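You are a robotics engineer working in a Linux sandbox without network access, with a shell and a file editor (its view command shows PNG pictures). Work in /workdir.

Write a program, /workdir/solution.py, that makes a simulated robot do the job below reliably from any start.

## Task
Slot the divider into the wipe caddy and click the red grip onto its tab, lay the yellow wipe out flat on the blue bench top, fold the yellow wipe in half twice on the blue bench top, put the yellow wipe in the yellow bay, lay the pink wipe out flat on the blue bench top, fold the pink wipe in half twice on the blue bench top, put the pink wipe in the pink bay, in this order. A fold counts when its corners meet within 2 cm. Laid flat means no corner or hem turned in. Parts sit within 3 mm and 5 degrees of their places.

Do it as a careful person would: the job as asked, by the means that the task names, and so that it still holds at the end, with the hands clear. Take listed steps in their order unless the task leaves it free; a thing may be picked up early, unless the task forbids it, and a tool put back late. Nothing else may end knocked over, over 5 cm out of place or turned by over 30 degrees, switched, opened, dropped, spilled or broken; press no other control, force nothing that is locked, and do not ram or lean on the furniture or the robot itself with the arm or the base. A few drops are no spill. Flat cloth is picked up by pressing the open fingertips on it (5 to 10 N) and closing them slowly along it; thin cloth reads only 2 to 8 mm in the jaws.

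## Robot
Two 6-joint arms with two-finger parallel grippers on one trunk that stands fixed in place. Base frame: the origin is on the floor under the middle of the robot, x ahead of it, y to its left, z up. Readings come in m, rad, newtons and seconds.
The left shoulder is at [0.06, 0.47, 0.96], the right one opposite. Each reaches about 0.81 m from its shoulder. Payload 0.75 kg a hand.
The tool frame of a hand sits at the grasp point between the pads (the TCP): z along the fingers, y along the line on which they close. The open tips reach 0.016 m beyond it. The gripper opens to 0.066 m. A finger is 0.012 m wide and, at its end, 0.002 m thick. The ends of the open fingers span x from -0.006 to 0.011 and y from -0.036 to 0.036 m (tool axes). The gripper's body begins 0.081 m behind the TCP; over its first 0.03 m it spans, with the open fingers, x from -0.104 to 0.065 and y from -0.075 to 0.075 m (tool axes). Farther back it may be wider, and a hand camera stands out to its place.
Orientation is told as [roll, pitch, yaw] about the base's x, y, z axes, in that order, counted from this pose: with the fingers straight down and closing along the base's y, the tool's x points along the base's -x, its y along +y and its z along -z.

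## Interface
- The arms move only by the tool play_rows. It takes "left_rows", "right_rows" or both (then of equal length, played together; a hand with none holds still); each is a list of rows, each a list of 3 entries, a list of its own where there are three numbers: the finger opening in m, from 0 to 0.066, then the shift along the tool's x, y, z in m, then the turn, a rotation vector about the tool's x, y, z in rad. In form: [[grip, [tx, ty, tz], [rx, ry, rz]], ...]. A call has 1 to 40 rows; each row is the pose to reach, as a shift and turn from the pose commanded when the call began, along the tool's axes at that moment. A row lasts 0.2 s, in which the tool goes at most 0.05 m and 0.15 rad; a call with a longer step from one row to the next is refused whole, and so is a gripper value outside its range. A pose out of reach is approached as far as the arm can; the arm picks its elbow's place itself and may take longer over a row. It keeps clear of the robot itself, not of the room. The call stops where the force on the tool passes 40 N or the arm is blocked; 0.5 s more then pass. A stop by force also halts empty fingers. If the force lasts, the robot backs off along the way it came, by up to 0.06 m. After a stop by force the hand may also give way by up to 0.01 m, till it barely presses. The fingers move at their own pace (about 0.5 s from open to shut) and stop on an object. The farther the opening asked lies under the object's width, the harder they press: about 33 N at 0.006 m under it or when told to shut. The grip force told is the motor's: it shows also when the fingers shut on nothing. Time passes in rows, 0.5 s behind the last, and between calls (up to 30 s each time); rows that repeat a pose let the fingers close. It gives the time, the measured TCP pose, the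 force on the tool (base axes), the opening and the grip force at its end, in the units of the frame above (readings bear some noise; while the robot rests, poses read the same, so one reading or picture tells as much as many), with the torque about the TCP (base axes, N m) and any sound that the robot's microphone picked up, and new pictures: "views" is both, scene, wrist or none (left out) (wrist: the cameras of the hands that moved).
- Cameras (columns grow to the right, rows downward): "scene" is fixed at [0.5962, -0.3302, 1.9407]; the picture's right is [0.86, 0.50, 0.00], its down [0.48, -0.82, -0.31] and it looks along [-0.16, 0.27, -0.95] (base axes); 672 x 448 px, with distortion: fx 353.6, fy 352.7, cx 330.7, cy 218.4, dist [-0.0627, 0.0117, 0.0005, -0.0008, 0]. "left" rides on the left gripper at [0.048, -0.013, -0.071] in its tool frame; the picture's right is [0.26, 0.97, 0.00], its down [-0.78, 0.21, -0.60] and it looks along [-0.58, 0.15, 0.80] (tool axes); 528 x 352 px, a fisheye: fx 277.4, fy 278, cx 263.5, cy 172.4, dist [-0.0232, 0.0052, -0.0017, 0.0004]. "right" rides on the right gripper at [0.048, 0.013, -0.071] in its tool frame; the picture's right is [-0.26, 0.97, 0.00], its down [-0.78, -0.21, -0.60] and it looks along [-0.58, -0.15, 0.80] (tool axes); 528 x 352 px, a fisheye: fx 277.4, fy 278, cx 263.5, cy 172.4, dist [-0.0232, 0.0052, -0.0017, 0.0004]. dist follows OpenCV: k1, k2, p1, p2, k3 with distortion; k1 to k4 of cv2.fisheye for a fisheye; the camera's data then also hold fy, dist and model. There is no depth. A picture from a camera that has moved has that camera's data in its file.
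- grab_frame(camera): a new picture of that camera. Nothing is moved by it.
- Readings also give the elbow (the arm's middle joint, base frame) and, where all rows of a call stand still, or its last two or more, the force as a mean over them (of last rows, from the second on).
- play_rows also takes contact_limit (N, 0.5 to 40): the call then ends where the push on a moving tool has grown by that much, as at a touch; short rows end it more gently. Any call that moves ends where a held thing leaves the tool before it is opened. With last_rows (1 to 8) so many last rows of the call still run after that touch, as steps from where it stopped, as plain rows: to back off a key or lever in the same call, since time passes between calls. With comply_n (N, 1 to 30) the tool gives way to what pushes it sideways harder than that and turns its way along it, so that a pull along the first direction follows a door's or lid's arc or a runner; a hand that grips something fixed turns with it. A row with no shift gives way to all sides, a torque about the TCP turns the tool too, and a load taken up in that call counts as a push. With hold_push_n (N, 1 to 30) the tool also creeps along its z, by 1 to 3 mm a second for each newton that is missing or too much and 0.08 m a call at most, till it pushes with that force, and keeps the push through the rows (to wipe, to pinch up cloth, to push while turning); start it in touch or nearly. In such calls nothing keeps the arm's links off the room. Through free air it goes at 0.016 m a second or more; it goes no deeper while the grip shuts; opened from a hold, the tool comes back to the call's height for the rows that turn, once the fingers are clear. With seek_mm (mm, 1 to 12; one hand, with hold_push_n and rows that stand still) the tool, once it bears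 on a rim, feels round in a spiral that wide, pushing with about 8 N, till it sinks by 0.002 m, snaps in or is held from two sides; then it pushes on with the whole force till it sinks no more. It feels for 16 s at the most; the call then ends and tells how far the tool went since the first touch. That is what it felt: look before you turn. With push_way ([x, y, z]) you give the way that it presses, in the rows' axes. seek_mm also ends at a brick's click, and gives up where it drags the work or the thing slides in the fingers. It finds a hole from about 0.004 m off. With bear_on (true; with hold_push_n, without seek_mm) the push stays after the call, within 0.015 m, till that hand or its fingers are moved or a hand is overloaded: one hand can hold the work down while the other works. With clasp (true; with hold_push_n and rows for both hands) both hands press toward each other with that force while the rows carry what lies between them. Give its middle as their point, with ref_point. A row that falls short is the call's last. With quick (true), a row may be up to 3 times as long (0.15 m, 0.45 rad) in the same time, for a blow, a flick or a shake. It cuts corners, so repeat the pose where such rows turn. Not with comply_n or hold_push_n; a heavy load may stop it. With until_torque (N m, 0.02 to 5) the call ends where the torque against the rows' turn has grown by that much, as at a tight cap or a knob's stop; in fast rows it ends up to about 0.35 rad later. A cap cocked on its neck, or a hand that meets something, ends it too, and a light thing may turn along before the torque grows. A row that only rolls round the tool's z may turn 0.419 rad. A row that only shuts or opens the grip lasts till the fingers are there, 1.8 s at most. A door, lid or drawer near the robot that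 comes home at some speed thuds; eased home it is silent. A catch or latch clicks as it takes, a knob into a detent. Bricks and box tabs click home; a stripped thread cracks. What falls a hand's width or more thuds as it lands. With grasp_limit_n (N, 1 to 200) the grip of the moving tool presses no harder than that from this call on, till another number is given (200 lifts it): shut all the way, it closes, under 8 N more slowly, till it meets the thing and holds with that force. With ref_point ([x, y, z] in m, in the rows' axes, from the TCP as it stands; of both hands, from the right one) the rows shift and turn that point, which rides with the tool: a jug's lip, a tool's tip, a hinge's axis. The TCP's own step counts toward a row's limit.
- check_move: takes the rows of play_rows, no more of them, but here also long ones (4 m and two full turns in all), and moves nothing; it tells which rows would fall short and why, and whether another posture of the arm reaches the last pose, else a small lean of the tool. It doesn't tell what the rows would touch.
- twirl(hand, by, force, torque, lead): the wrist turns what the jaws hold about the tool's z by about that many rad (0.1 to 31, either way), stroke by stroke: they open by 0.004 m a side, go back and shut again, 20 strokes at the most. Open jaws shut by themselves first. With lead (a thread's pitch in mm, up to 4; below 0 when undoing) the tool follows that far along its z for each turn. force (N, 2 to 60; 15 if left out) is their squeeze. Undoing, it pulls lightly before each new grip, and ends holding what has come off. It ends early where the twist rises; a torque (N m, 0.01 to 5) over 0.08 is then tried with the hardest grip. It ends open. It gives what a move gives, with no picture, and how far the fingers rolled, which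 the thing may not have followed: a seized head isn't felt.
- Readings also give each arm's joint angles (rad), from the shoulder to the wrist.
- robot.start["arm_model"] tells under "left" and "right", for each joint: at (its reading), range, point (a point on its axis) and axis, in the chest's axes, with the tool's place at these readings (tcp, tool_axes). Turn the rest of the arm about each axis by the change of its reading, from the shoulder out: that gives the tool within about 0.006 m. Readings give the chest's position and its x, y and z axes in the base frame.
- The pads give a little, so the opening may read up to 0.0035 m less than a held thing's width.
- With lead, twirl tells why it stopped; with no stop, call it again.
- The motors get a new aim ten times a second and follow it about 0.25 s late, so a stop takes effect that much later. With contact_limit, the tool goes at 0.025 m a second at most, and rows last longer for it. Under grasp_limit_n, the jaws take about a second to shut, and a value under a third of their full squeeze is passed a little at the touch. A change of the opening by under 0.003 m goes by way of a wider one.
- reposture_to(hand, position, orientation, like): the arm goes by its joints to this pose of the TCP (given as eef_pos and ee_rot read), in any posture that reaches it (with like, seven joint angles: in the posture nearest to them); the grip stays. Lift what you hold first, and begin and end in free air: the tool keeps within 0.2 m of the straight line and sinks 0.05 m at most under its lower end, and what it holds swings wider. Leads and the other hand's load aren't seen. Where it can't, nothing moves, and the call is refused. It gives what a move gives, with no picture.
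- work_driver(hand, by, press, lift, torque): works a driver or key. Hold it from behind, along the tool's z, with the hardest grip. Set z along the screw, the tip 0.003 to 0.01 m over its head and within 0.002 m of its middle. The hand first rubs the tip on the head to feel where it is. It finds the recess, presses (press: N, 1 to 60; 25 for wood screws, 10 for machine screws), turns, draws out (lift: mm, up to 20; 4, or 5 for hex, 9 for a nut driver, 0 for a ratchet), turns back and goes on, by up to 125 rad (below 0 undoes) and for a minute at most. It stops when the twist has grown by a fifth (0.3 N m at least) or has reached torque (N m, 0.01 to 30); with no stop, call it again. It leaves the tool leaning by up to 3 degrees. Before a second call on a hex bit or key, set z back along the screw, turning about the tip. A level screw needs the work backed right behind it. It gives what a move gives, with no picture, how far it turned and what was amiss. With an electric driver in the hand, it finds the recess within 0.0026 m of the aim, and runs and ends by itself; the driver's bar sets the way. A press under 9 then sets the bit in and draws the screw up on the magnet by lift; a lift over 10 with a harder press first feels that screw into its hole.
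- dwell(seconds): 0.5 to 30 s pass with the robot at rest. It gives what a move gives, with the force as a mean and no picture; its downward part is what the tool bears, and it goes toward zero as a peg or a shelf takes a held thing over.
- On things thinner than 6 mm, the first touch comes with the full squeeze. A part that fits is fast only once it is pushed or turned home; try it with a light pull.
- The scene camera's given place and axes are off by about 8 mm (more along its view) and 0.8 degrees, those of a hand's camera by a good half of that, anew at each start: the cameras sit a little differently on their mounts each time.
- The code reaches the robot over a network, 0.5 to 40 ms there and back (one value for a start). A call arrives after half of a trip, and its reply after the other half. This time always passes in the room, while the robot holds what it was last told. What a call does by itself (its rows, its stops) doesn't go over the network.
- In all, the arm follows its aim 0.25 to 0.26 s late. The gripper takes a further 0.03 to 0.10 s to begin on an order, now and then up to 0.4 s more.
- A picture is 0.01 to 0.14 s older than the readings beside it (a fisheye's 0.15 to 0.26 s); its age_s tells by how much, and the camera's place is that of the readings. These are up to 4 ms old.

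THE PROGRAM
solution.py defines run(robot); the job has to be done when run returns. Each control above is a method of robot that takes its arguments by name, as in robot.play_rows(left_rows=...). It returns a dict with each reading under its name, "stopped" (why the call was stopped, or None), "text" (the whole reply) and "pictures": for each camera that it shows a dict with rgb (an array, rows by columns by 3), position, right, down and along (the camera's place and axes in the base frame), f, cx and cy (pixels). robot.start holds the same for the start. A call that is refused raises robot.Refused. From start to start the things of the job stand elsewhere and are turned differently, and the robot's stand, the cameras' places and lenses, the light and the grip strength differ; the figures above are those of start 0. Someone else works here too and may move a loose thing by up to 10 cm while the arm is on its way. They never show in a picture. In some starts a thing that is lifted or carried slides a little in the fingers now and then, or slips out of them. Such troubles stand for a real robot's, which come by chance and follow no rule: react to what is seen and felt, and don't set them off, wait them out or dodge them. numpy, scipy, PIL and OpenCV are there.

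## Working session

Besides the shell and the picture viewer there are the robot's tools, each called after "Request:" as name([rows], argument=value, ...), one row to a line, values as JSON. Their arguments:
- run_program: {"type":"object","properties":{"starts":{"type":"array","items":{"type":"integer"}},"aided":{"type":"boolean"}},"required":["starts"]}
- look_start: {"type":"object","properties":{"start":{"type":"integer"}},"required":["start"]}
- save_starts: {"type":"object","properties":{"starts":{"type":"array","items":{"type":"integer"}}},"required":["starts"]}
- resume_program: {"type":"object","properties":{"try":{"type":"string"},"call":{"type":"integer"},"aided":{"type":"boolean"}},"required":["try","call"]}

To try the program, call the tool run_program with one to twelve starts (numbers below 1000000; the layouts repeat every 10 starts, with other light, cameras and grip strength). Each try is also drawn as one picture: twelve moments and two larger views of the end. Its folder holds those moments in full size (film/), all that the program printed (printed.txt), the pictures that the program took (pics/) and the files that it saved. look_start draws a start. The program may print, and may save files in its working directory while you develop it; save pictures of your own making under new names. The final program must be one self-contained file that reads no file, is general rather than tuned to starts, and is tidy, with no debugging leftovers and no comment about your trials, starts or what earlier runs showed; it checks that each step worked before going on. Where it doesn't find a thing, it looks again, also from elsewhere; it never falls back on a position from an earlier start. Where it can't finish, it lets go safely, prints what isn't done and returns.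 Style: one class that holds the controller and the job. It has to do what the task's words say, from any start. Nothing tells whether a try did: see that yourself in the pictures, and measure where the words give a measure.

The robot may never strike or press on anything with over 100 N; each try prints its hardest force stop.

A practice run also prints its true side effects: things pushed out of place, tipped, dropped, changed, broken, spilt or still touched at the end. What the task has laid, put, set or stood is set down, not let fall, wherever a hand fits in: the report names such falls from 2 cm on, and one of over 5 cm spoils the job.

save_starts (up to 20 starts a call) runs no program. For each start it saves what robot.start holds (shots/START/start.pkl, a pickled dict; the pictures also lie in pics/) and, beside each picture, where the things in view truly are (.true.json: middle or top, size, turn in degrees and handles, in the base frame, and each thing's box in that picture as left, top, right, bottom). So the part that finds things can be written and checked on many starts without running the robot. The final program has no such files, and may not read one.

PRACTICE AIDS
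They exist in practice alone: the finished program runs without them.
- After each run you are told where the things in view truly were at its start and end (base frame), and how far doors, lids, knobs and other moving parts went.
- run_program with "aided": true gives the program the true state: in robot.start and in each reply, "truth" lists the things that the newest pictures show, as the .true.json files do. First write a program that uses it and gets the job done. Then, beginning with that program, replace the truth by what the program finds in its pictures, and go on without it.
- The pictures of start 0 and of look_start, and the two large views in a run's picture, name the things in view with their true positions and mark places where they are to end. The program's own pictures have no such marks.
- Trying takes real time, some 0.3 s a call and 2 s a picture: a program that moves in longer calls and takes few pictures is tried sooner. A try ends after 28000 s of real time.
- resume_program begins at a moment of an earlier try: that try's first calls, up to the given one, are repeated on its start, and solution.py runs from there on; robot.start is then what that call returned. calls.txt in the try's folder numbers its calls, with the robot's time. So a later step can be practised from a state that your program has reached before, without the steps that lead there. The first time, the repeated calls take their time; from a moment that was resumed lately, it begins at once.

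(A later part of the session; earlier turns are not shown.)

View /workdir/v/m.png

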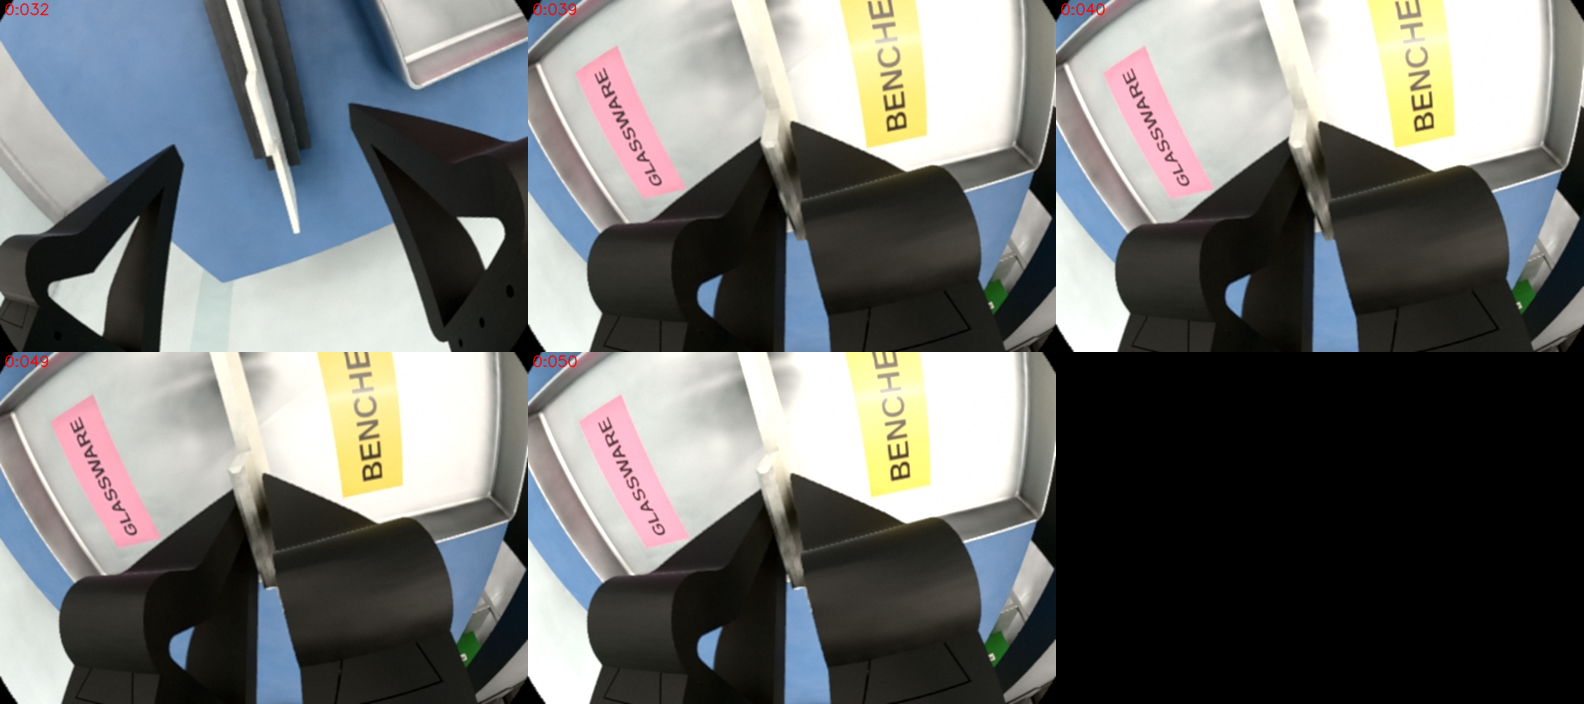

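```bash
cd /workdir; wc -l dev/*.py; cat b.sh; cat dev/const.py dev/geo.py
```

```text
    31 dev/base.py
   130 dev/cloth.py
    73 dev/cloth_old.py
    87 dev/const.py
   402 dev/core.py
    60 dev/dbg.py
    56 dev/exp1.py
   123 dev/exp10.py
    82 dev/exp11.py
    50 dev/exp2.py
    25 dev/exp3.py
    34 dev/exp4.py
    25 dev/exp5.py
     9 dev/exp6.py
     8 dev/exp7.py
    38 dev/exp8.py
    31 dev/exp9.py
   118 dev/expb.py
    62 dev/expf.py
   180 dev/expn.py
    21 dev/expp.py
   479 dev/expt.py
   145 dev/fold.py
   109 dev/geo.py
    93 dev/harness.py
    34 dev/job.py
    12 dev/maps.py
    20 dev/multi.py
     6 dev/off.py
   135 dev/parts.py
     7 dev/pl.py
    73 dev/pvis.py
    74 dev/shape.py
    23 dev/sheet.py
    32 dev/show.py
   230 dev/spread.py
   198 dev/spread_084.py
   156 dev/spread_old.py
    38 dev/t_cam.py
    12 dev/t_err.py
    28 dev/t_err2.py
    20 dev/t_err3.py
    27 dev/t_err4.py
    15 dev/t_far.py
    13 dev/t_far2.py
    39 dev/t_finger.py
    17 dev/t_k.py
    20 dev/t_lag.py
     9 dev/t_loop.py
    10 dev/t_pl.py
    19 dev/t_roll.py
    14 dev/t_span.py
    21 dev/t_tray.py
    18 dev/tools.py
    20 dev/tops.py
   111 dev/trays.py
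    10 dev/trk.py
   310 dev/vis.py
  4242 total
#!/bin/bash
cd /workdir; ./build.sh core.py parts.py trays.py cloth.py spread.py fold.py job.py "$@" harness.py dbg.py
"""Fits a divider and its grip into a wipe caddy, then spreads, folds and stows two wipes.

The arms first calibrate themselves on the bench and the caddy. From then on all poses are
true poses in the base frame, in metres and radians.
"""
from contextlib import suppress
from itertools import product
from types import SimpleNamespace

import cv2
import numpy as np
from scipy import ndimage
from scipy.optimize import least_squares
from scipy.spatial import KDTree
from scipy.spatial.transform import Rotation

HANDS = ("left", "right")
SIDE = {"left": 1, "right": -1}
OTHER = {"left": "right", "right": "left"}
TRIES = 4
ROUNDS = 10
UP = np.array([0.0, 0.0, 1.0])
DOWN = np.diag([-1.0, 1.0, -1.0])

# The arms. Joints: base, shoulder, elbow, forearm roll, wrist, tool roll.
REACH_MARGIN = 0.02
SAG = np.array([0.0, 0.015, 0.010, 0.0, 0.001, 0.0])
STICTION = np.array([0.003, 0.009, 0.008, 0.0015, 0.002, 0.004])
STIFFNESS = np.array([250.0, 250.0, 250.0, 80.0, 80.0, 50.0])
OPEN = 0.066
TIP = 0.016
FINGER_MIDDLE = 0.0027
PAD_MIDDLE = np.array([0.0015, 0.0, -0.007])
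# Straight edges of a finger (tool axes, y from its pad): one end, the other end, the way out.
FINGER_EDGES = np.array([[[-0.0021, 0.0, TIP], [-0.0146, 0.0034, -0.019], [-1, -1, 0]],
                         [[0.0075, 0.0, TIP], [-0.0021, 0.0, TIP], [0, -1, 1]],
                         [[0.0075, 0.0022, TIP], [0.0116, 0.0108, -0.004], [1, 1, 0]]])
# Balls that cover a gripper (tool axes): x, y, z and radius.
HAND_BALLS = np.array([[0.002, -0.01, 0.0, 0.011], [0.002, 0.01, 0.0, 0.011], [0, -0.015, -0.024, 0.018],
                       [0, 0.015, -0.024, 0.018], [0, -0.03, -0.055, 0.025], [0, 0.03, -0.055, 0.025],
                       [0, -0.05, -0.09, 0.032], [0, 0.05, -0.09, 0.032], [-0.08, 0, -0.105, 0.034],
                       [0.042, 0, -0.085, 0.034], [0, 0, -0.145, 0.045], [0, 0, -0.2, 0.045]])
PLATFORM_X, PLATFORM_Z = 0.16, 0.83
NEAREST = 0.28

# The things. The caddy's own x runs from the yellow bay to the pink one.
BENCH_Z = 0.74
BENCH_SIZE = (0.59, 1.29)
CADDY_SIZE = (0.40, 0.20)
CADDY_FLOOR = BENCH_Z + 0.004
CADDY_RIM = BENCH_Z + 0.04
LABEL_SIZE = (0.05, 0.13)
LABEL_X = {"yellow": -0.07, "pink": 0.13}
BAY_SIZE = (0.196, 0.196)
BAY_X = {"yellow": -0.10, "pink": 0.10}
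REST_SIZE = (0.12, 0.044)
REST_SEAT = BENCH_Z + 0.006
GRIP_SIZE = (0.05, 0.018, 0.022)
DIVIDER_HEIGHT, TAB_HEIGHT = 0.048, 0.018
# The boxes of the two parts: middle and size, from the middle of the part's lower side.
DIVIDER = np.array([[[0, 0, DIVIDER_HEIGHT / 2], [0.192, 0.004, DIVIDER_HEIGHT]],
                    [[0, 0, DIVIDER_HEIGHT + TAB_HEIGHT / 2], [0.036, 0.004, TAB_HEIGHT]]])
GRIP = np.array([[[0, 0, GRIP_SIZE[2] / 2], GRIP_SIZE]])
GRIP_SEAT = CADDY_FLOOR + 0.052
GRIP_TOP = GRIP_SEAT + GRIP_SIZE[2]
TRAY_SIZE = (0.24, 0.19)
TRAY_RIM = BENCH_Z + 0.025
OVERHANG = 0.008
WIPE = 0.29
WIPE_THICKNESS = 0.0022
PINCH_PUSH = 7.0
# Pinches across a border: how far the fingertips stand inside and outside it, and the step between them.
HEM = (0.025, 0.008, 0.002)
SPINE = (0.025, 0.012, 0.0045)
SQUEEZE_DEPTH, SQUEEZE_WIDTH, SQUEEZE_PUSH = 0.014, 0.046, 5.0
SLIDE_PUSH = 4.0
# The fingertips' way in the first fold, in two legs: how far short of the far edge, and how high.
FIRST_FOLD = (((0.135, 0.10), (0.085, 0.068)), ((0.044, 0.04), (0.012, 0.02)))
# In the second: how far the right hand is short, how far the left leads, how high, and the share of the right's turn.
SECOND_FOLD = ((0.215, 0.0, 0.125, 0.4), (0.145, 0.013, 0.10, 0.7), (0.098, 0.026, 0.06, 0.9), (0.07, 0.038, 0.025, 1.0))
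# Into a bay: the caddy's own y, and how high.
OVER_RIM = ((0.115, 0.07), (0.05, 0.07), (0.0, 0.06), (-0.04, 0.04), (-0.06, 0.015))

# The level map onto which pictures are drawn: its corner, its cells and their size.
MAP_CORNER = np.array([0.05, -0.80])
MAP_SHAPE = (450, 850)
CELL = 0.002


# ---------------------------------------------------------------- geometry

def unit(v):
    v = np.asarray(v, float)
    return v / max(np.linalg.norm(v), 1e-12)


def wrap(angle, period=2 * np.pi):
    return (angle + period / 2) % period - period / 2


def heading(v):
    return float(np.arctan2(v[1], v[0]))


def way(angle):
    return np.array([np.cos(angle), np.sin(angle), 0.0])


def at(xy, z):
    return np.array([xy[0], xy[1], z], float)


def between(rows, steps):
    """Rows of a table at fractional indices."""
    return np.stack([np.interp(steps, np.arange(len(rows)), column) for column in np.transpose(rows)], -1)


def turn(vector):
    return cv2.Rodrigues(np.asarray(vector, float))[0]


def turn_of(matrix):
    return Rotation.from_matrix(matrix).as_rotvec()


def rot_z(a):
    c, s = np.cos(a), np.sin(a)
    return np.array([[c, -s, 0], [s, c, 0], [0, 0, 1.0]])


def rot_y(a):
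    c, s = np.cos(a), np.sin(a)
    return np.array([[c, 0, s], [0, 1.0, 0], [-s, 0, c]])


def attitude(yaw, lean=0.0, toward=None):
    """Tool axes: turned by yaw, the fingertips leaning from straight down toward a heading."""
    toward = yaw if toward is None else toward
    return turn(lean * way(toward - np.pi / 2)) @ rot_z(yaw) @ DOWN


def from_rpy(angles):
    return Rotation.from_euler("xyz", angles).as_matrix() @ DOWN


def to_rpy(axes):
    return Rotation.from_matrix(axes @ DOWN).as_euler("xyz")


def camera_of(picture):
    """A picture's place and axes (columns: right, down, along)."""
    axes = np.column_stack([picture["right"], picture["down"], picture["along"]])
    u, _, vt = np.linalg.svd(axes)
    return np.array(picture["position"], float), u @ vt


def to_pixels(lens, local):
    """Pixels of points that are given in the camera's own axes."""
    local = np.asarray(local, float)
    x, y, z = local[..., 0], local[..., 1], local[..., 2]
    k = lens["dist"]
    if lens["model"] == "fisheye":
        r = np.hypot(x, y) + 1e-12
        t = np.arctan2(r, z)
        t2 = np.minimum(t * t, 2.5)
        scale = t * (1 + t2 * (k[0] + t2 * (k[1] + t2 * (k[2] + t2 * k[3])))) / r
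        u, v = x * scale, y * scale
    else:
        z = np.maximum(z, 1e-6)
        x, y = x / z, y / z
        r2 = np.minimum(x * x + y * y, 2.5)
        scale = 1 + r2 * (k[0] + r2 * (k[1] + r2 * k[4]))
        u = x * scale + 2 * k[2] * x * y + k[3] * (r2 + 2 * x * x)
        v = y * scale + k[2] * (r2 + 2 * y * y) + 2 * k[3] * x * y
    return np.stack([lens["f"] * u + lens["cx"], lens["fy"] * v + lens["cy"]], -1)


def to_rays(lens, pixels):
    """Unit rays of pixels, in the camera's own axes."""
    pixels = np.asarray(pixels, float)
    flat = pixels.reshape(-1, 2)
    k = np.asarray(lens["dist"], float)
    if lens["model"] == "fisheye":
        xy = (flat - [lens["cx"], lens["cy"]]) / [lens["f"], lens["fy"]]
        r = np.linalg.norm(xy, axis=1) + 1e-12
        t = r.copy()
        for _ in range(6):
            t2 = t * t
            t = r / (1 + t2 * (k[0] + t2 * (k[1] + t2 * (k[2] + t2 * k[3]))))
        rays = np.column_stack([xy * (np.sin(t) / r)[:, None], np.cos(t)])
    else:
        matrix = np.array([[lens["f"], 0, lens["cx"]], [0, lens["fy"], lens["cy"]], [0, 0, 1.0]])
        xy = cv2.undistortPoints(flat[:, None], matrix, k)[:, 0] if len(flat) else flat
        rays = np.column_stack([xy, np.ones(len(xy))])
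        rays /= np.linalg.norm(rays, axis=1, keepdims=True)
    return rays.reshape(pixels.shape[:-1] + (3,))
```

```bash
cd /workdir; cat dev/core.py
```

```text
class WipeJob:
    """The controller of both arms, and the job."""

    def __init__(self, robot):
        self.robot = robot
        self.reply = start = robot.start
        points = {hand: np.array(start["arm_model"][hand]["point"]) for hand in HANDS}
        self.shoulder = {hand: start["chest position"] + points[hand][1] for hand in HANDS}
        chain = np.vstack([points["left"][[1, 3, 5]], start["arm_model"]["left"]["tcp"]])
        self.links = np.linalg.norm(np.diff(chain, axis=0), axis=1)
        self.offset = {hand: np.zeros(6) for hand in HANDS}
        self.lag = {hand: SAG.copy() for hand in HANDS}
        self.goal = {hand: self.read_joints(hand) for hand in HANDS}
        self.grip = {hand: OPEN for hand in HANDS}
        self.push = {hand: 0.0 for hand in HANDS}
        self.mount = {}
        for hand in HANDS:
            position, axes = self.read_pose(hand)
            place, camera = camera_of(start["pictures"][hand])
            self.mount[hand] = axes.T @ (place - position), axes.T @ camera
        self.scene_pose = camera_of(start["pictures"]["scene"])
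        self.caddy = self.bench = self.tab = self.wall = self.site = self.colour = None
        self.trays, self.homes = {}, {}
        self.snapped, self.relaid, self.facing = False, 0, 0.0

    # ------------------------------------------------------------ kinematics

    def joints(self, hand, position, axes):
        """Joint angles for a tool pose; a pose out of reach gives the nearest that is not."""
        upper, fore, tool = self.links
        wrist = position - tool * axes[:, 2] - self.shoulder[hand]
        span = min(np.linalg.norm(wrist), upper + fore - 0.003)
        slope = np.arctan2(np.hypot(wrist[0], wrist[1]), wrist[2])
        lift = slope - np.arccos((upper ** 2 + span ** 2 - fore ** 2) / (2 * upper * span))
        forearm = slope + np.arccos((fore ** 2 + span ** 2 - upper ** 2) / (2 * fore * span))
        m = (rot_z(heading(wrist)) @ rot_y(forearm)).T @ axes
        roll = wrap(np.arctan2(m[1, 2], m[0, 2]), np.pi) if abs(m[1, 2]) > 1e-9 else 0.0
        m = rot_z(-roll) @ m
        return np.array([heading(wrist), lift, forearm - lift, roll, np.arctan2(m[0, 2], m[2, 2]),
                         np.arctan2(m[1, 0], m[1, 1])])

    def forward(self, hand, q):
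        upper, fore, tool = self.links
        forearm = rot_z(q[0]) @ rot_y(q[1] + q[2])
        axes = forearm @ rot_z(q[3]) @ rot_y(q[4]) @ rot_z(q[5])
        elbow = self.shoulder[hand] + upper * (rot_z(q[0]) @ rot_y(q[1]))[:, 2]
        return elbow + fore * forearm[:, 2] + tool * axes[:, 2], axes

    def reaches(self, hand, position, axes, margin=REACH_MARGIN):
        span = np.linalg.norm(position - self.links[2] * axes[:, 2] - self.shoulder[hand])
        if not 0.14 < span < self.links[0] + self.links[1] - margin:
            return False
        q = self.joints(hand, position, axes)
        return -1.5 < q[1] < 1.33 and abs(q[3]) < min(1.45, 0.01 + 4 * abs(q[4])) and -1.7 < q[4] < 2.05 and abs(q[5]) < 2.9

    def read_pose(self, hand):
        return np.array(self.reply[hand + "_eef_pos"]), from_rpy(self.reply[hand + "_ee_rot"])

    def read_joints(self, hand):
        q = self.joints(hand, *self.read_pose(hand))
        wrist = np.array(self.reply[hand + "_joint angles"][4:]) * [-SIDE[hand], 1, -SIDE[hand]]
        return q if np.abs(q[3:] - wrist).max() < 0.01 else np.r_[q[:3], wrist]

    def pose(self, hand):
        """Where the tool truly is."""
        return self.forward(hand, self.read_joints(hand) + self.offset[hand])

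    def target(self, hand):
        """Where the tool was last sent."""
        return self.forward(hand, self.goal[hand])

    def levers(self, hand, q):
        """How fast each joint raises the tool."""
        return np.array([self.forward(hand, q + step)[0][2] - self.forward(hand, q)[0][2] for step in 1e-5 * np.eye(6)]) / 1e-5

    def command(self, hand, state):
        """The pose to command for a state: the joints' goal, their lag and a downward push."""
        goal, lag, push = state[:6], state[6:12], state[12]
        strain = -push * self.levers(hand, goal) / STIFFNESS if push else 0.0
        return self.forward(hand, goal - self.offset[hand] - lag + strain)

    def aim(self, hand):
        """The pose that the robot holds as commanded."""
        return self.command(hand, np.r_[self.goal[hand], self.lag[hand], self.push[hand]])

    def opening(self, hand):
        return self.reply[hand + "_opening"]

    def bearing(self, hand, point):
        return heading(point - self.shoulder[hand])

    def tip(self, hand):
        """Where the fingertips were last sent."""
        position, axes = self.target(hand)
        return position + TIP * axes[:, 2]

    def yaw(self, hand):
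        """The tool's turn about the upright, were it not leaning."""
        axes = self.target(hand)[1]
        tilt = np.cross(axes[:, 2], -UP)
        return heading(turn(unit(tilt) * np.arccos(np.clip(-axes[2, 2], -1, 1))) @ -axes[:, 0])

    def stance(self, hand, tip, yaw, level=False, least=0.0, tilt=np.eye(3)):
        """The most upright pose with the fingertips at a point, or None; level keeps both equally high, but for tilt."""
        toward = self.bearing(hand, tip)
        if level:
            toward = yaw + np.pi * (np.cos(yaw - toward) < 0)
        for lean in np.arange(least, 0.85 if level else 1.6, 0.02):
            axes = tilt @ attitude(yaw, lean, toward)
            if self.reaches(hand, tip - TIP * axes[:, 2], axes):
                return tip - TIP * axes[:, 2], axes
        return None

    def balls(self, hand, pose):
        """Middles and radii of balls that cover the gripper and the forearm."""
        q = self.joints(hand, *pose)
        forearm = (rot_z(q[0]) @ rot_y(q[1] + q[2]))[:, 2]
        middles = pose[0] + HAND_BALLS[:, :3] @ pose[1].T
        return np.vstack([middles, middles[-1] - np.outer([0.06, 0.12, 0.18], forearm)]), np.r_[HAND_BALLS[:, 3], [0.04] * 3]

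    def boxes(self, but=None):
        """What stands in the hands' way: x, y and heading, size and top of each."""
        trays = [(pose, TRAY_SIZE, TRAY_RIM) for shade, pose in self.trays.items() if shade != but]
        return [(np.array([PLATFORM_X - 1, 0, 0]), (2, 2), PLATFORM_Z), (self.caddy, CADDY_SIZE, CADDY_RIM),
                (self.caddy, (GRIP_SIZE[1], GRIP_SIZE[0]), GRIP_TOP)] + trays

    def clearance(self, poses, but=None):
        """How much room there is between the two arms, and between them and the things round them."""
        balls = [self.balls(hand, pose) for hand, pose in poses.items()]
        middles, radii = map(np.concatenate, zip(*balls))
        room = min(np.min(np.hypot(outside(pose, size, middles), np.maximum(middles[:, 2] - top, 0)) - radii)
                   for pose, size, top in self.boxes(but))
        if len(balls) == 2:
            (a, ra), (b, rb) = balls
            room = min(room, np.min(np.linalg.norm(a[:, None] - b, axis=2) - ra[:, None] - rb))
        return room

    # ------------------------------------------------------------ moving

    def lag_for(self, lag, motion):
        """The lag of the soft joints after they have been driven the given way."""
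        low, high = SAG - STICTION, SAG + STICTION
        return np.where(motion > 0.0007, np.clip(lag, low - 0.012, low),
                        np.where(motion < -0.0007, np.clip(lag, high, high + 0.012), lag))

    def play(self, paths, grips=None, pushes=None, hold=0, **options):
        """Runs the hands through equally long lists of joint angles. Gives why it stopped, or None.

        grips and pushes give a hand's opening and downward force, for all rows or for each."""
        count = len(next(iter(paths.values())))
        states = {}
        for hand, path in paths.items():
            openings = np.broadcast_to((grips or {}).get(hand, self.grip[hand]), count)
            forces = np.broadcast_to((pushes or {}).get(hand, 0.0), count)
            states[hand] = [np.r_[self.goal[hand], self.lag[hand], self.push[hand], self.grip[hand]]]
            for goal, force, opening in zip(path, forces, openings):
                last = states[hand][-1]
                states[hand].append(np.r_[goal, self.lag_for(last[6:12], goal - last[:6]), force, opening])
        steps = [0.0]
        for k in range(count):
            ends = [[self.command(hand, states[hand][k + i]) for i in (0, 1)] for hand in paths]
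            parts = int(max(max(np.linalg.norm(b[0] - a[0]) / 0.046, np.linalg.norm(turn_of(a[1].T @ b[1])) / 0.14)
                            for a, b in ends)) + 1
            steps += [k + (i + 1) / parts for i in range(parts)]
        steps += [count] * hold
        for first in range(0, len(steps) - 1, 40):
            part = steps[first:first + 41]
            for hand in paths:
                origin, axes = self.aim(hand)
                rows = options[hand + "_rows"] = []
                for state in between(states[hand], part[1:]):
                    position, turned = self.command(hand, state)
                    rows.append([float(state[13]), (axes.T @ (position - origin)).tolist(),
                                 turn_of(axes.T @ turned).tolist()])
            self.reply = self.robot.play_rows(**options)
            self.snapped |= "snap" in self.reply["text"]
            for hand in paths:
                self.take_up(hand, between(states[hand], np.linspace(part[0], part[-1], 200)))
            if self.reply["stopped"]:
                break
        return self.reply["stopped"]

    def take_up(self, hand, states):
        """Notes which command stands after a call that was to run through these states."""
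        stopped, state = self.reply["stopped"], states[-1]
        if stopped:
            here = self.read_pose(hand)[0]
            state = min(states, key=lambda state: np.linalg.norm(self.command(hand, state)[0] - here))
            if "row's line" not in stopped:
                state = np.r_[self.read_joints(hand) + self.offset[hand], np.zeros(7), state[13]]
        elif hand + " hand out of reach" in self.reply["text"] \
                and np.linalg.norm(self.pose(hand)[0] - self.forward(hand, state[:6])[0]) > 0.008:
            state = np.r_[self.read_joints(hand) + self.offset[hand], state[6:]]
        self.goal[hand], self.lag[hand], self.push[hand], self.grip[hand] = state[:6], state[6:12], state[12], state[13]

    def glide(self, routes, speed=0.17, **options):
        """Moves the hands together along straight lines through equally long lists of poses."""
        poses = {hand: [self.target(hand)] + list(route) for hand, route in routes.items()}
        paths = {hand: [] for hand in routes}
        for leg in range(len(next(iter(routes.values())))):
            legs = {hand: (p[leg], p[leg + 1][0] - p[leg][0], turn_of(p[leg][1].T @ p[leg + 1][1]))
                    for hand, p in poses.items()}
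            count = int(np.ceil(max(max(np.linalg.norm(shift) / (0.2 * speed), np.linalg.norm(spin) / 0.11, 1)
                                    for _, shift, spin in legs.values()) - 0.01))
            for hand, ((position, axes), shift, spin) in legs.items():
                paths[hand] += [self.joints(hand, position + shift * t, axes @ turn(spin * t))
                                for t in np.arange(1, count + 1) / count]
        return self.play(paths, **options)

    def move(self, hand, position, axes=None, grip=None, **options):
        axes = self.target(hand)[1] if axes is None else axes
        grips = None if grip is None else {hand: grip}
        return self.glide({hand: [(np.asarray(position, float), axes)]}, grips=grips, **options)

    def shift(self, hand, by, **options):
        return self.move(hand, self.target(hand)[0] + by, **options)

    def swing(self, poses, floor=None, **options):
        """Moves the hands to their poses by their joints; between its ends the way stays above floor."""
        def raised(hand, q, lowest):
            position, axes = self.forward(hand, q)
            arm = self.joints(hand, at(position, max(position[2], lowest)), axes)[:3]
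            return np.r_[arm, q[3], q[4] + (q[1:3] - arm[1:3]).sum() * np.cos(q[3]), q[5]]

        ends = {hand: (self.goal[hand], self.joints(hand, *pose)) for hand, pose in poses.items()}
        count = int(max(np.abs((b - a) / [0.06, 0.08, 0.08, 0.12, 0.12, 0.12]).max() for a, b in ends.values())) + 1
        paths = {}
        for hand, (a, b) in ends.items():
            lowest = min(self.target(hand)[0][2], poses[hand][0][2]) if floor is None else floor
            paths[hand] = [raised(hand, q, lowest) for q in np.linspace(a, b, count + 1)] + [b]
        return self.play(paths, **options)

    def carry(self, routes, speed=0.15, lean=0.0, **options):
        """Takes the fingertips together through equally long lists of (x, y, z, yaw), leaning as needed."""
        marks = {hand: np.vstack([np.r_[self.tip(hand), self.yaw(hand)], route]) for hand, route in routes.items()}
        for hand, table in marks.items():
            bearings = np.array([self.bearing(hand, mark[:3]) for mark in table])
            table[:, 3] = bearings + wrap(table[:, 3] - bearings)
        legs = np.max([np.maximum(np.linalg.norm(np.diff(table[:, :3], axis=0), axis=1) / (0.2 * speed),
                                  np.abs(np.diff(table[:, 3])) / 0.12) for table in marks.values()], 0)
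        counts = np.maximum(np.ceil(legs - 0.01), 1)
        steps = np.concatenate([k + np.arange(1, count + 1) / count for k, count in enumerate(counts)])
        paths = {}
        for hand, table in marks.items():
            poses = [self.stance(hand, mark[:3], mark[3], least=lean) for mark in between(table, np.r_[0, steps])]
            if any(pose is None for pose in poses):
                raise RuntimeError("the %s hand cannot reach" % hand)
            rest = turn_of(self.target(hand)[1] @ poses[0][1].T)
            paths[hand] = []
            for k, (position, axes) in enumerate(poses[1:]):
                eased = turn(rest * max(0, 1 - (k + 1) / 10)) @ axes
                paths[hand].append(self.joints(hand, position + TIP * (axes - eased)[:, 2], eased))
        if self.play(paths, **options):
            raise RuntimeError("the move was stopped")

    def set_grip(self, grips, rows=1, hold=0, **options):
        """Takes the fingers evenly to these openings, over so many rows."""
        return self.play({hand: [self.goal[hand]] * rows for hand in grips}, hold=hold, grips={
            hand: np.linspace(self.grip[hand], end, rows + 1)[1:] for hand, end in grips.items()},
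            pushes=dict(self.push), **options)

    def anchor(self, hand):
        """Makes the robot's command equal to the tracked one again; only in free air."""
        position, axes = self.aim(hand)
        try:
            self.reply = self.robot.reposture_to(hand=hand, position=position.tolist(), orientation=to_rpy(axes).tolist())
        except self.robot.Refused:
            self.goal[hand] = self.read_joints(hand) + self.offset[hand]

    def park(self, hands=HANDS, aside=0.0):
        """Takes the hands out of the scene camera's way."""
        poses = {hand: (self.shoulder[hand] + [0.19 - aside / 2, (0.08 + aside) * SIDE[hand], 0.08], attitude(0.4 * SIDE[hand]))
                 for hand in hands}
        poses = {hand: pose for hand, pose in poses.items() if np.linalg.norm(pose[0] - self.target(hand)[0]) > 0.02}
        if poses:
            self.swing(poses)

    # ------------------------------------------------------------ looking

    def look(self, camera):
        """A new view with the calibrated pose of its camera; a hand should have come to rest."""
        view = make_view(self.robot.grab_frame(camera=camera)["pictures"][camera])
        if camera == "scene":
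            view.place, view.axes = self.scene_pose
        else:
            view.joints = self.read_joints(camera)
            view.place, view.axes = self.camera_pose(camera, view.joints, self.offset[camera], self.mount[camera])
        return view

    def camera_pose(self, hand, q, offset, mount):
        position, axes = self.forward(hand, q + offset)
        return position + axes @ mount[0], axes @ mount[1]

    def fit_caddy(self, view, caddy):
        """The caddy's pose fitted to its edges in a view, or None where too few of them are seen."""
        for reach, scale in ((9, 3), (4, 1)):
            edges = furniture_edges(view, caddy, self.bench, reach, bench_too=False)
            if len(edges[0]) < 25:
                return None
            fit = least_squares(lambda pose: furniture_misfit(view, view.place, view.axes, pose, self.bench, edges),
                                caddy, x_scale=[1, 1, 5], loss="cauchy", f_scale=scale, max_nfev=12)
            caddy = fit.x
        log('fit_caddy', len(edges[0]), np.sum(np.abs(fit.fun) < 1), (1000 * (caddy - self.caddy)).round(1))  # dev
        return caddy if np.sum(np.abs(fit.fun) < 1) > max(20, 0.5 * len(fit.fun)) else None

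    def overview(self, known=None):
        """A scene picture with both arms out of the way, and the caddy's pose in it.

        Once wipes cover its labels, the caddy is looked for round its known pose."""
        for attempt in range(TRIES):
            self.park(aside=0.05 * attempt)
            view = self.look("scene")
            caddy = find_caddy(view)
            if known is not None:
                fitted = self.fit_caddy(view, follow_caddy(view, known, self.bench) if caddy is None else caddy)
                caddy = caddy if fitted is None else fitted
            if caddy is not None:
                return view, caddy
        raise RuntimeError("the caddy was not found")

    def survey(self):
        """Takes an overview and notes the caddy's place if it has been moved."""
        view, caddy = self.overview(self.caddy)
        if apart(caddy, self.caddy) > 0.003:
            self.caddy = caddy
        return view

    def calibration_poses(self, hand):
        """Varied poses from which a hand sees the labels and the edges of the bench."""
        if hand == "right":
            spots = [(-0.10, 0.0, 0.21, 0.0, 0.0), (-0.02, -0.08, 0.15, 1.3, 0.0), (-0.14, -0.04, 0.12, 0.3, 0.3),
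                     (-0.03, 0.08, 0.15, -1.3, 0.1), (-0.10, 0.22, 0.17, -0.7, 0.5)]
        else:
            spots = [(-0.10, 0.25, 0.21, -0.9, 0.2), (-0.13, 0.16, 0.14, -0.4, 0.5), (0.02, 0.30, 0.15, -1.7, 0.3),
                     (-0.12, 0.42, 0.24, -1.1, 0.0)]
        for x, y, height, yaw, lean in spots:
            position = placed(self.caddy, [x, y, BENCH_Z + height])
            for more in np.arange(0, 0.8, 0.05):
                axes = attitude(self.caddy[2] + yaw, lean + more, self.bearing(hand, position))
                if self.reaches(hand, position, axes, 0.02):
                    yield position, axes
                    break

    def calibrate(self):
        """Fits the joint offsets, the cameras' mounts and the furniture's place to pictures of it.

        Gives whether the caddy has stood still meanwhile."""
        scene, self.caddy = self.overview()
        self.bench = find_bench(scene)
        first = dict(self.mount), self.scene_pose, np.r_[self.caddy, self.bench]
        arm_spread = [0.03, 0.012, 0.012, 0.08, 0.04, 0.06] + [0.004] * 3 + [0.008] * 3
        spread = np.array(arm_spread * 2 + [0.008] * 3 + [0.012] * 3 + [0.05] * 6)
        shots = [("scene", scene)]

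        def unpack(x):
            arms = {hand: (part[:6], (first[0][hand][0] + part[6:9], turn(part[9:]) @ first[0][hand][1]))
                    for hand, part in zip(HANDS, (x[:12], x[12:24]))}
            return arms, (first[1][0] + x[24:27], turn(x[27:30]) @ first[1][1]), first[2] + x[30:]

        def misfit(x, scale):
            arms, scene_pose, furniture = unpack(x)
            errors = []
            for camera, view in shots:
                pose = scene_pose if camera == "scene" else self.camera_pose(camera, view.joints, *arms[camera])
                errors.append(furniture_misfit(view, *pose, furniture[:3], furniture[3:], view.edges)
                              * (3 if camera == "scene" else 1))
                if camera != "scene":
                    (place, axes), (seen, points, alongs) = arms[camera][1], view.fingers
                    errors.append(line_misfit(view, place, seen @ axes.T, points, alongs))
            errors = np.concatenate(errors) / scale
            return np.r_[0.3 * np.sign(errors) * np.sqrt(np.log1p(errors ** 2)), x / spread]

        def refit(x, views, rounds):
            for reach, scale in rounds:
                for camera, view in views:
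                    view.edges = furniture_edges(view, self.caddy, self.bench, reach)
                    if camera != "scene":
                        view.fingers = finger_edges(view, self.mount[camera], 18 if reach > 10 else reach)
                x = least_squares(misfit, x, args=(scale,), x_scale=spread, max_nfev=6).x
                arms, self.scene_pose, furniture = unpack(x)
                self.caddy, self.bench = furniture[:3], furniture[3:]
                for hand in HANDS:
                    self.goal[hand] = self.goal[hand] + arms[hand][0] - self.offset[hand]
                    self.offset[hand], self.mount[hand] = arms[hand]
                for camera, view in shots:
                    view.place, view.axes = self.scene_pose if camera == "scene" \
                        else self.camera_pose(camera, view.joints, *arms[camera])
            return x

        x = refit(np.zeros(36), shots, ((6, 6), (3, 2)))
        for hand in HANDS[::-1]:
            for pose in self.calibration_poses(hand):
                self.swing({hand: pose}, hold=2)
                view = self.look(hand)
                view.axes = view.axes @ best_turn(view, self.caddy, self.bench)
                shots.append((hand, view))
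                x = refit(x, shots[-1:], ((14, 4), (5, 1.5)))
            self.park([hand])
        refit(x, shots, ((5, 1.5), (3, 1.0)))
        return apart(find_caddy(scene), self.overview()[1]) < 0.006
```

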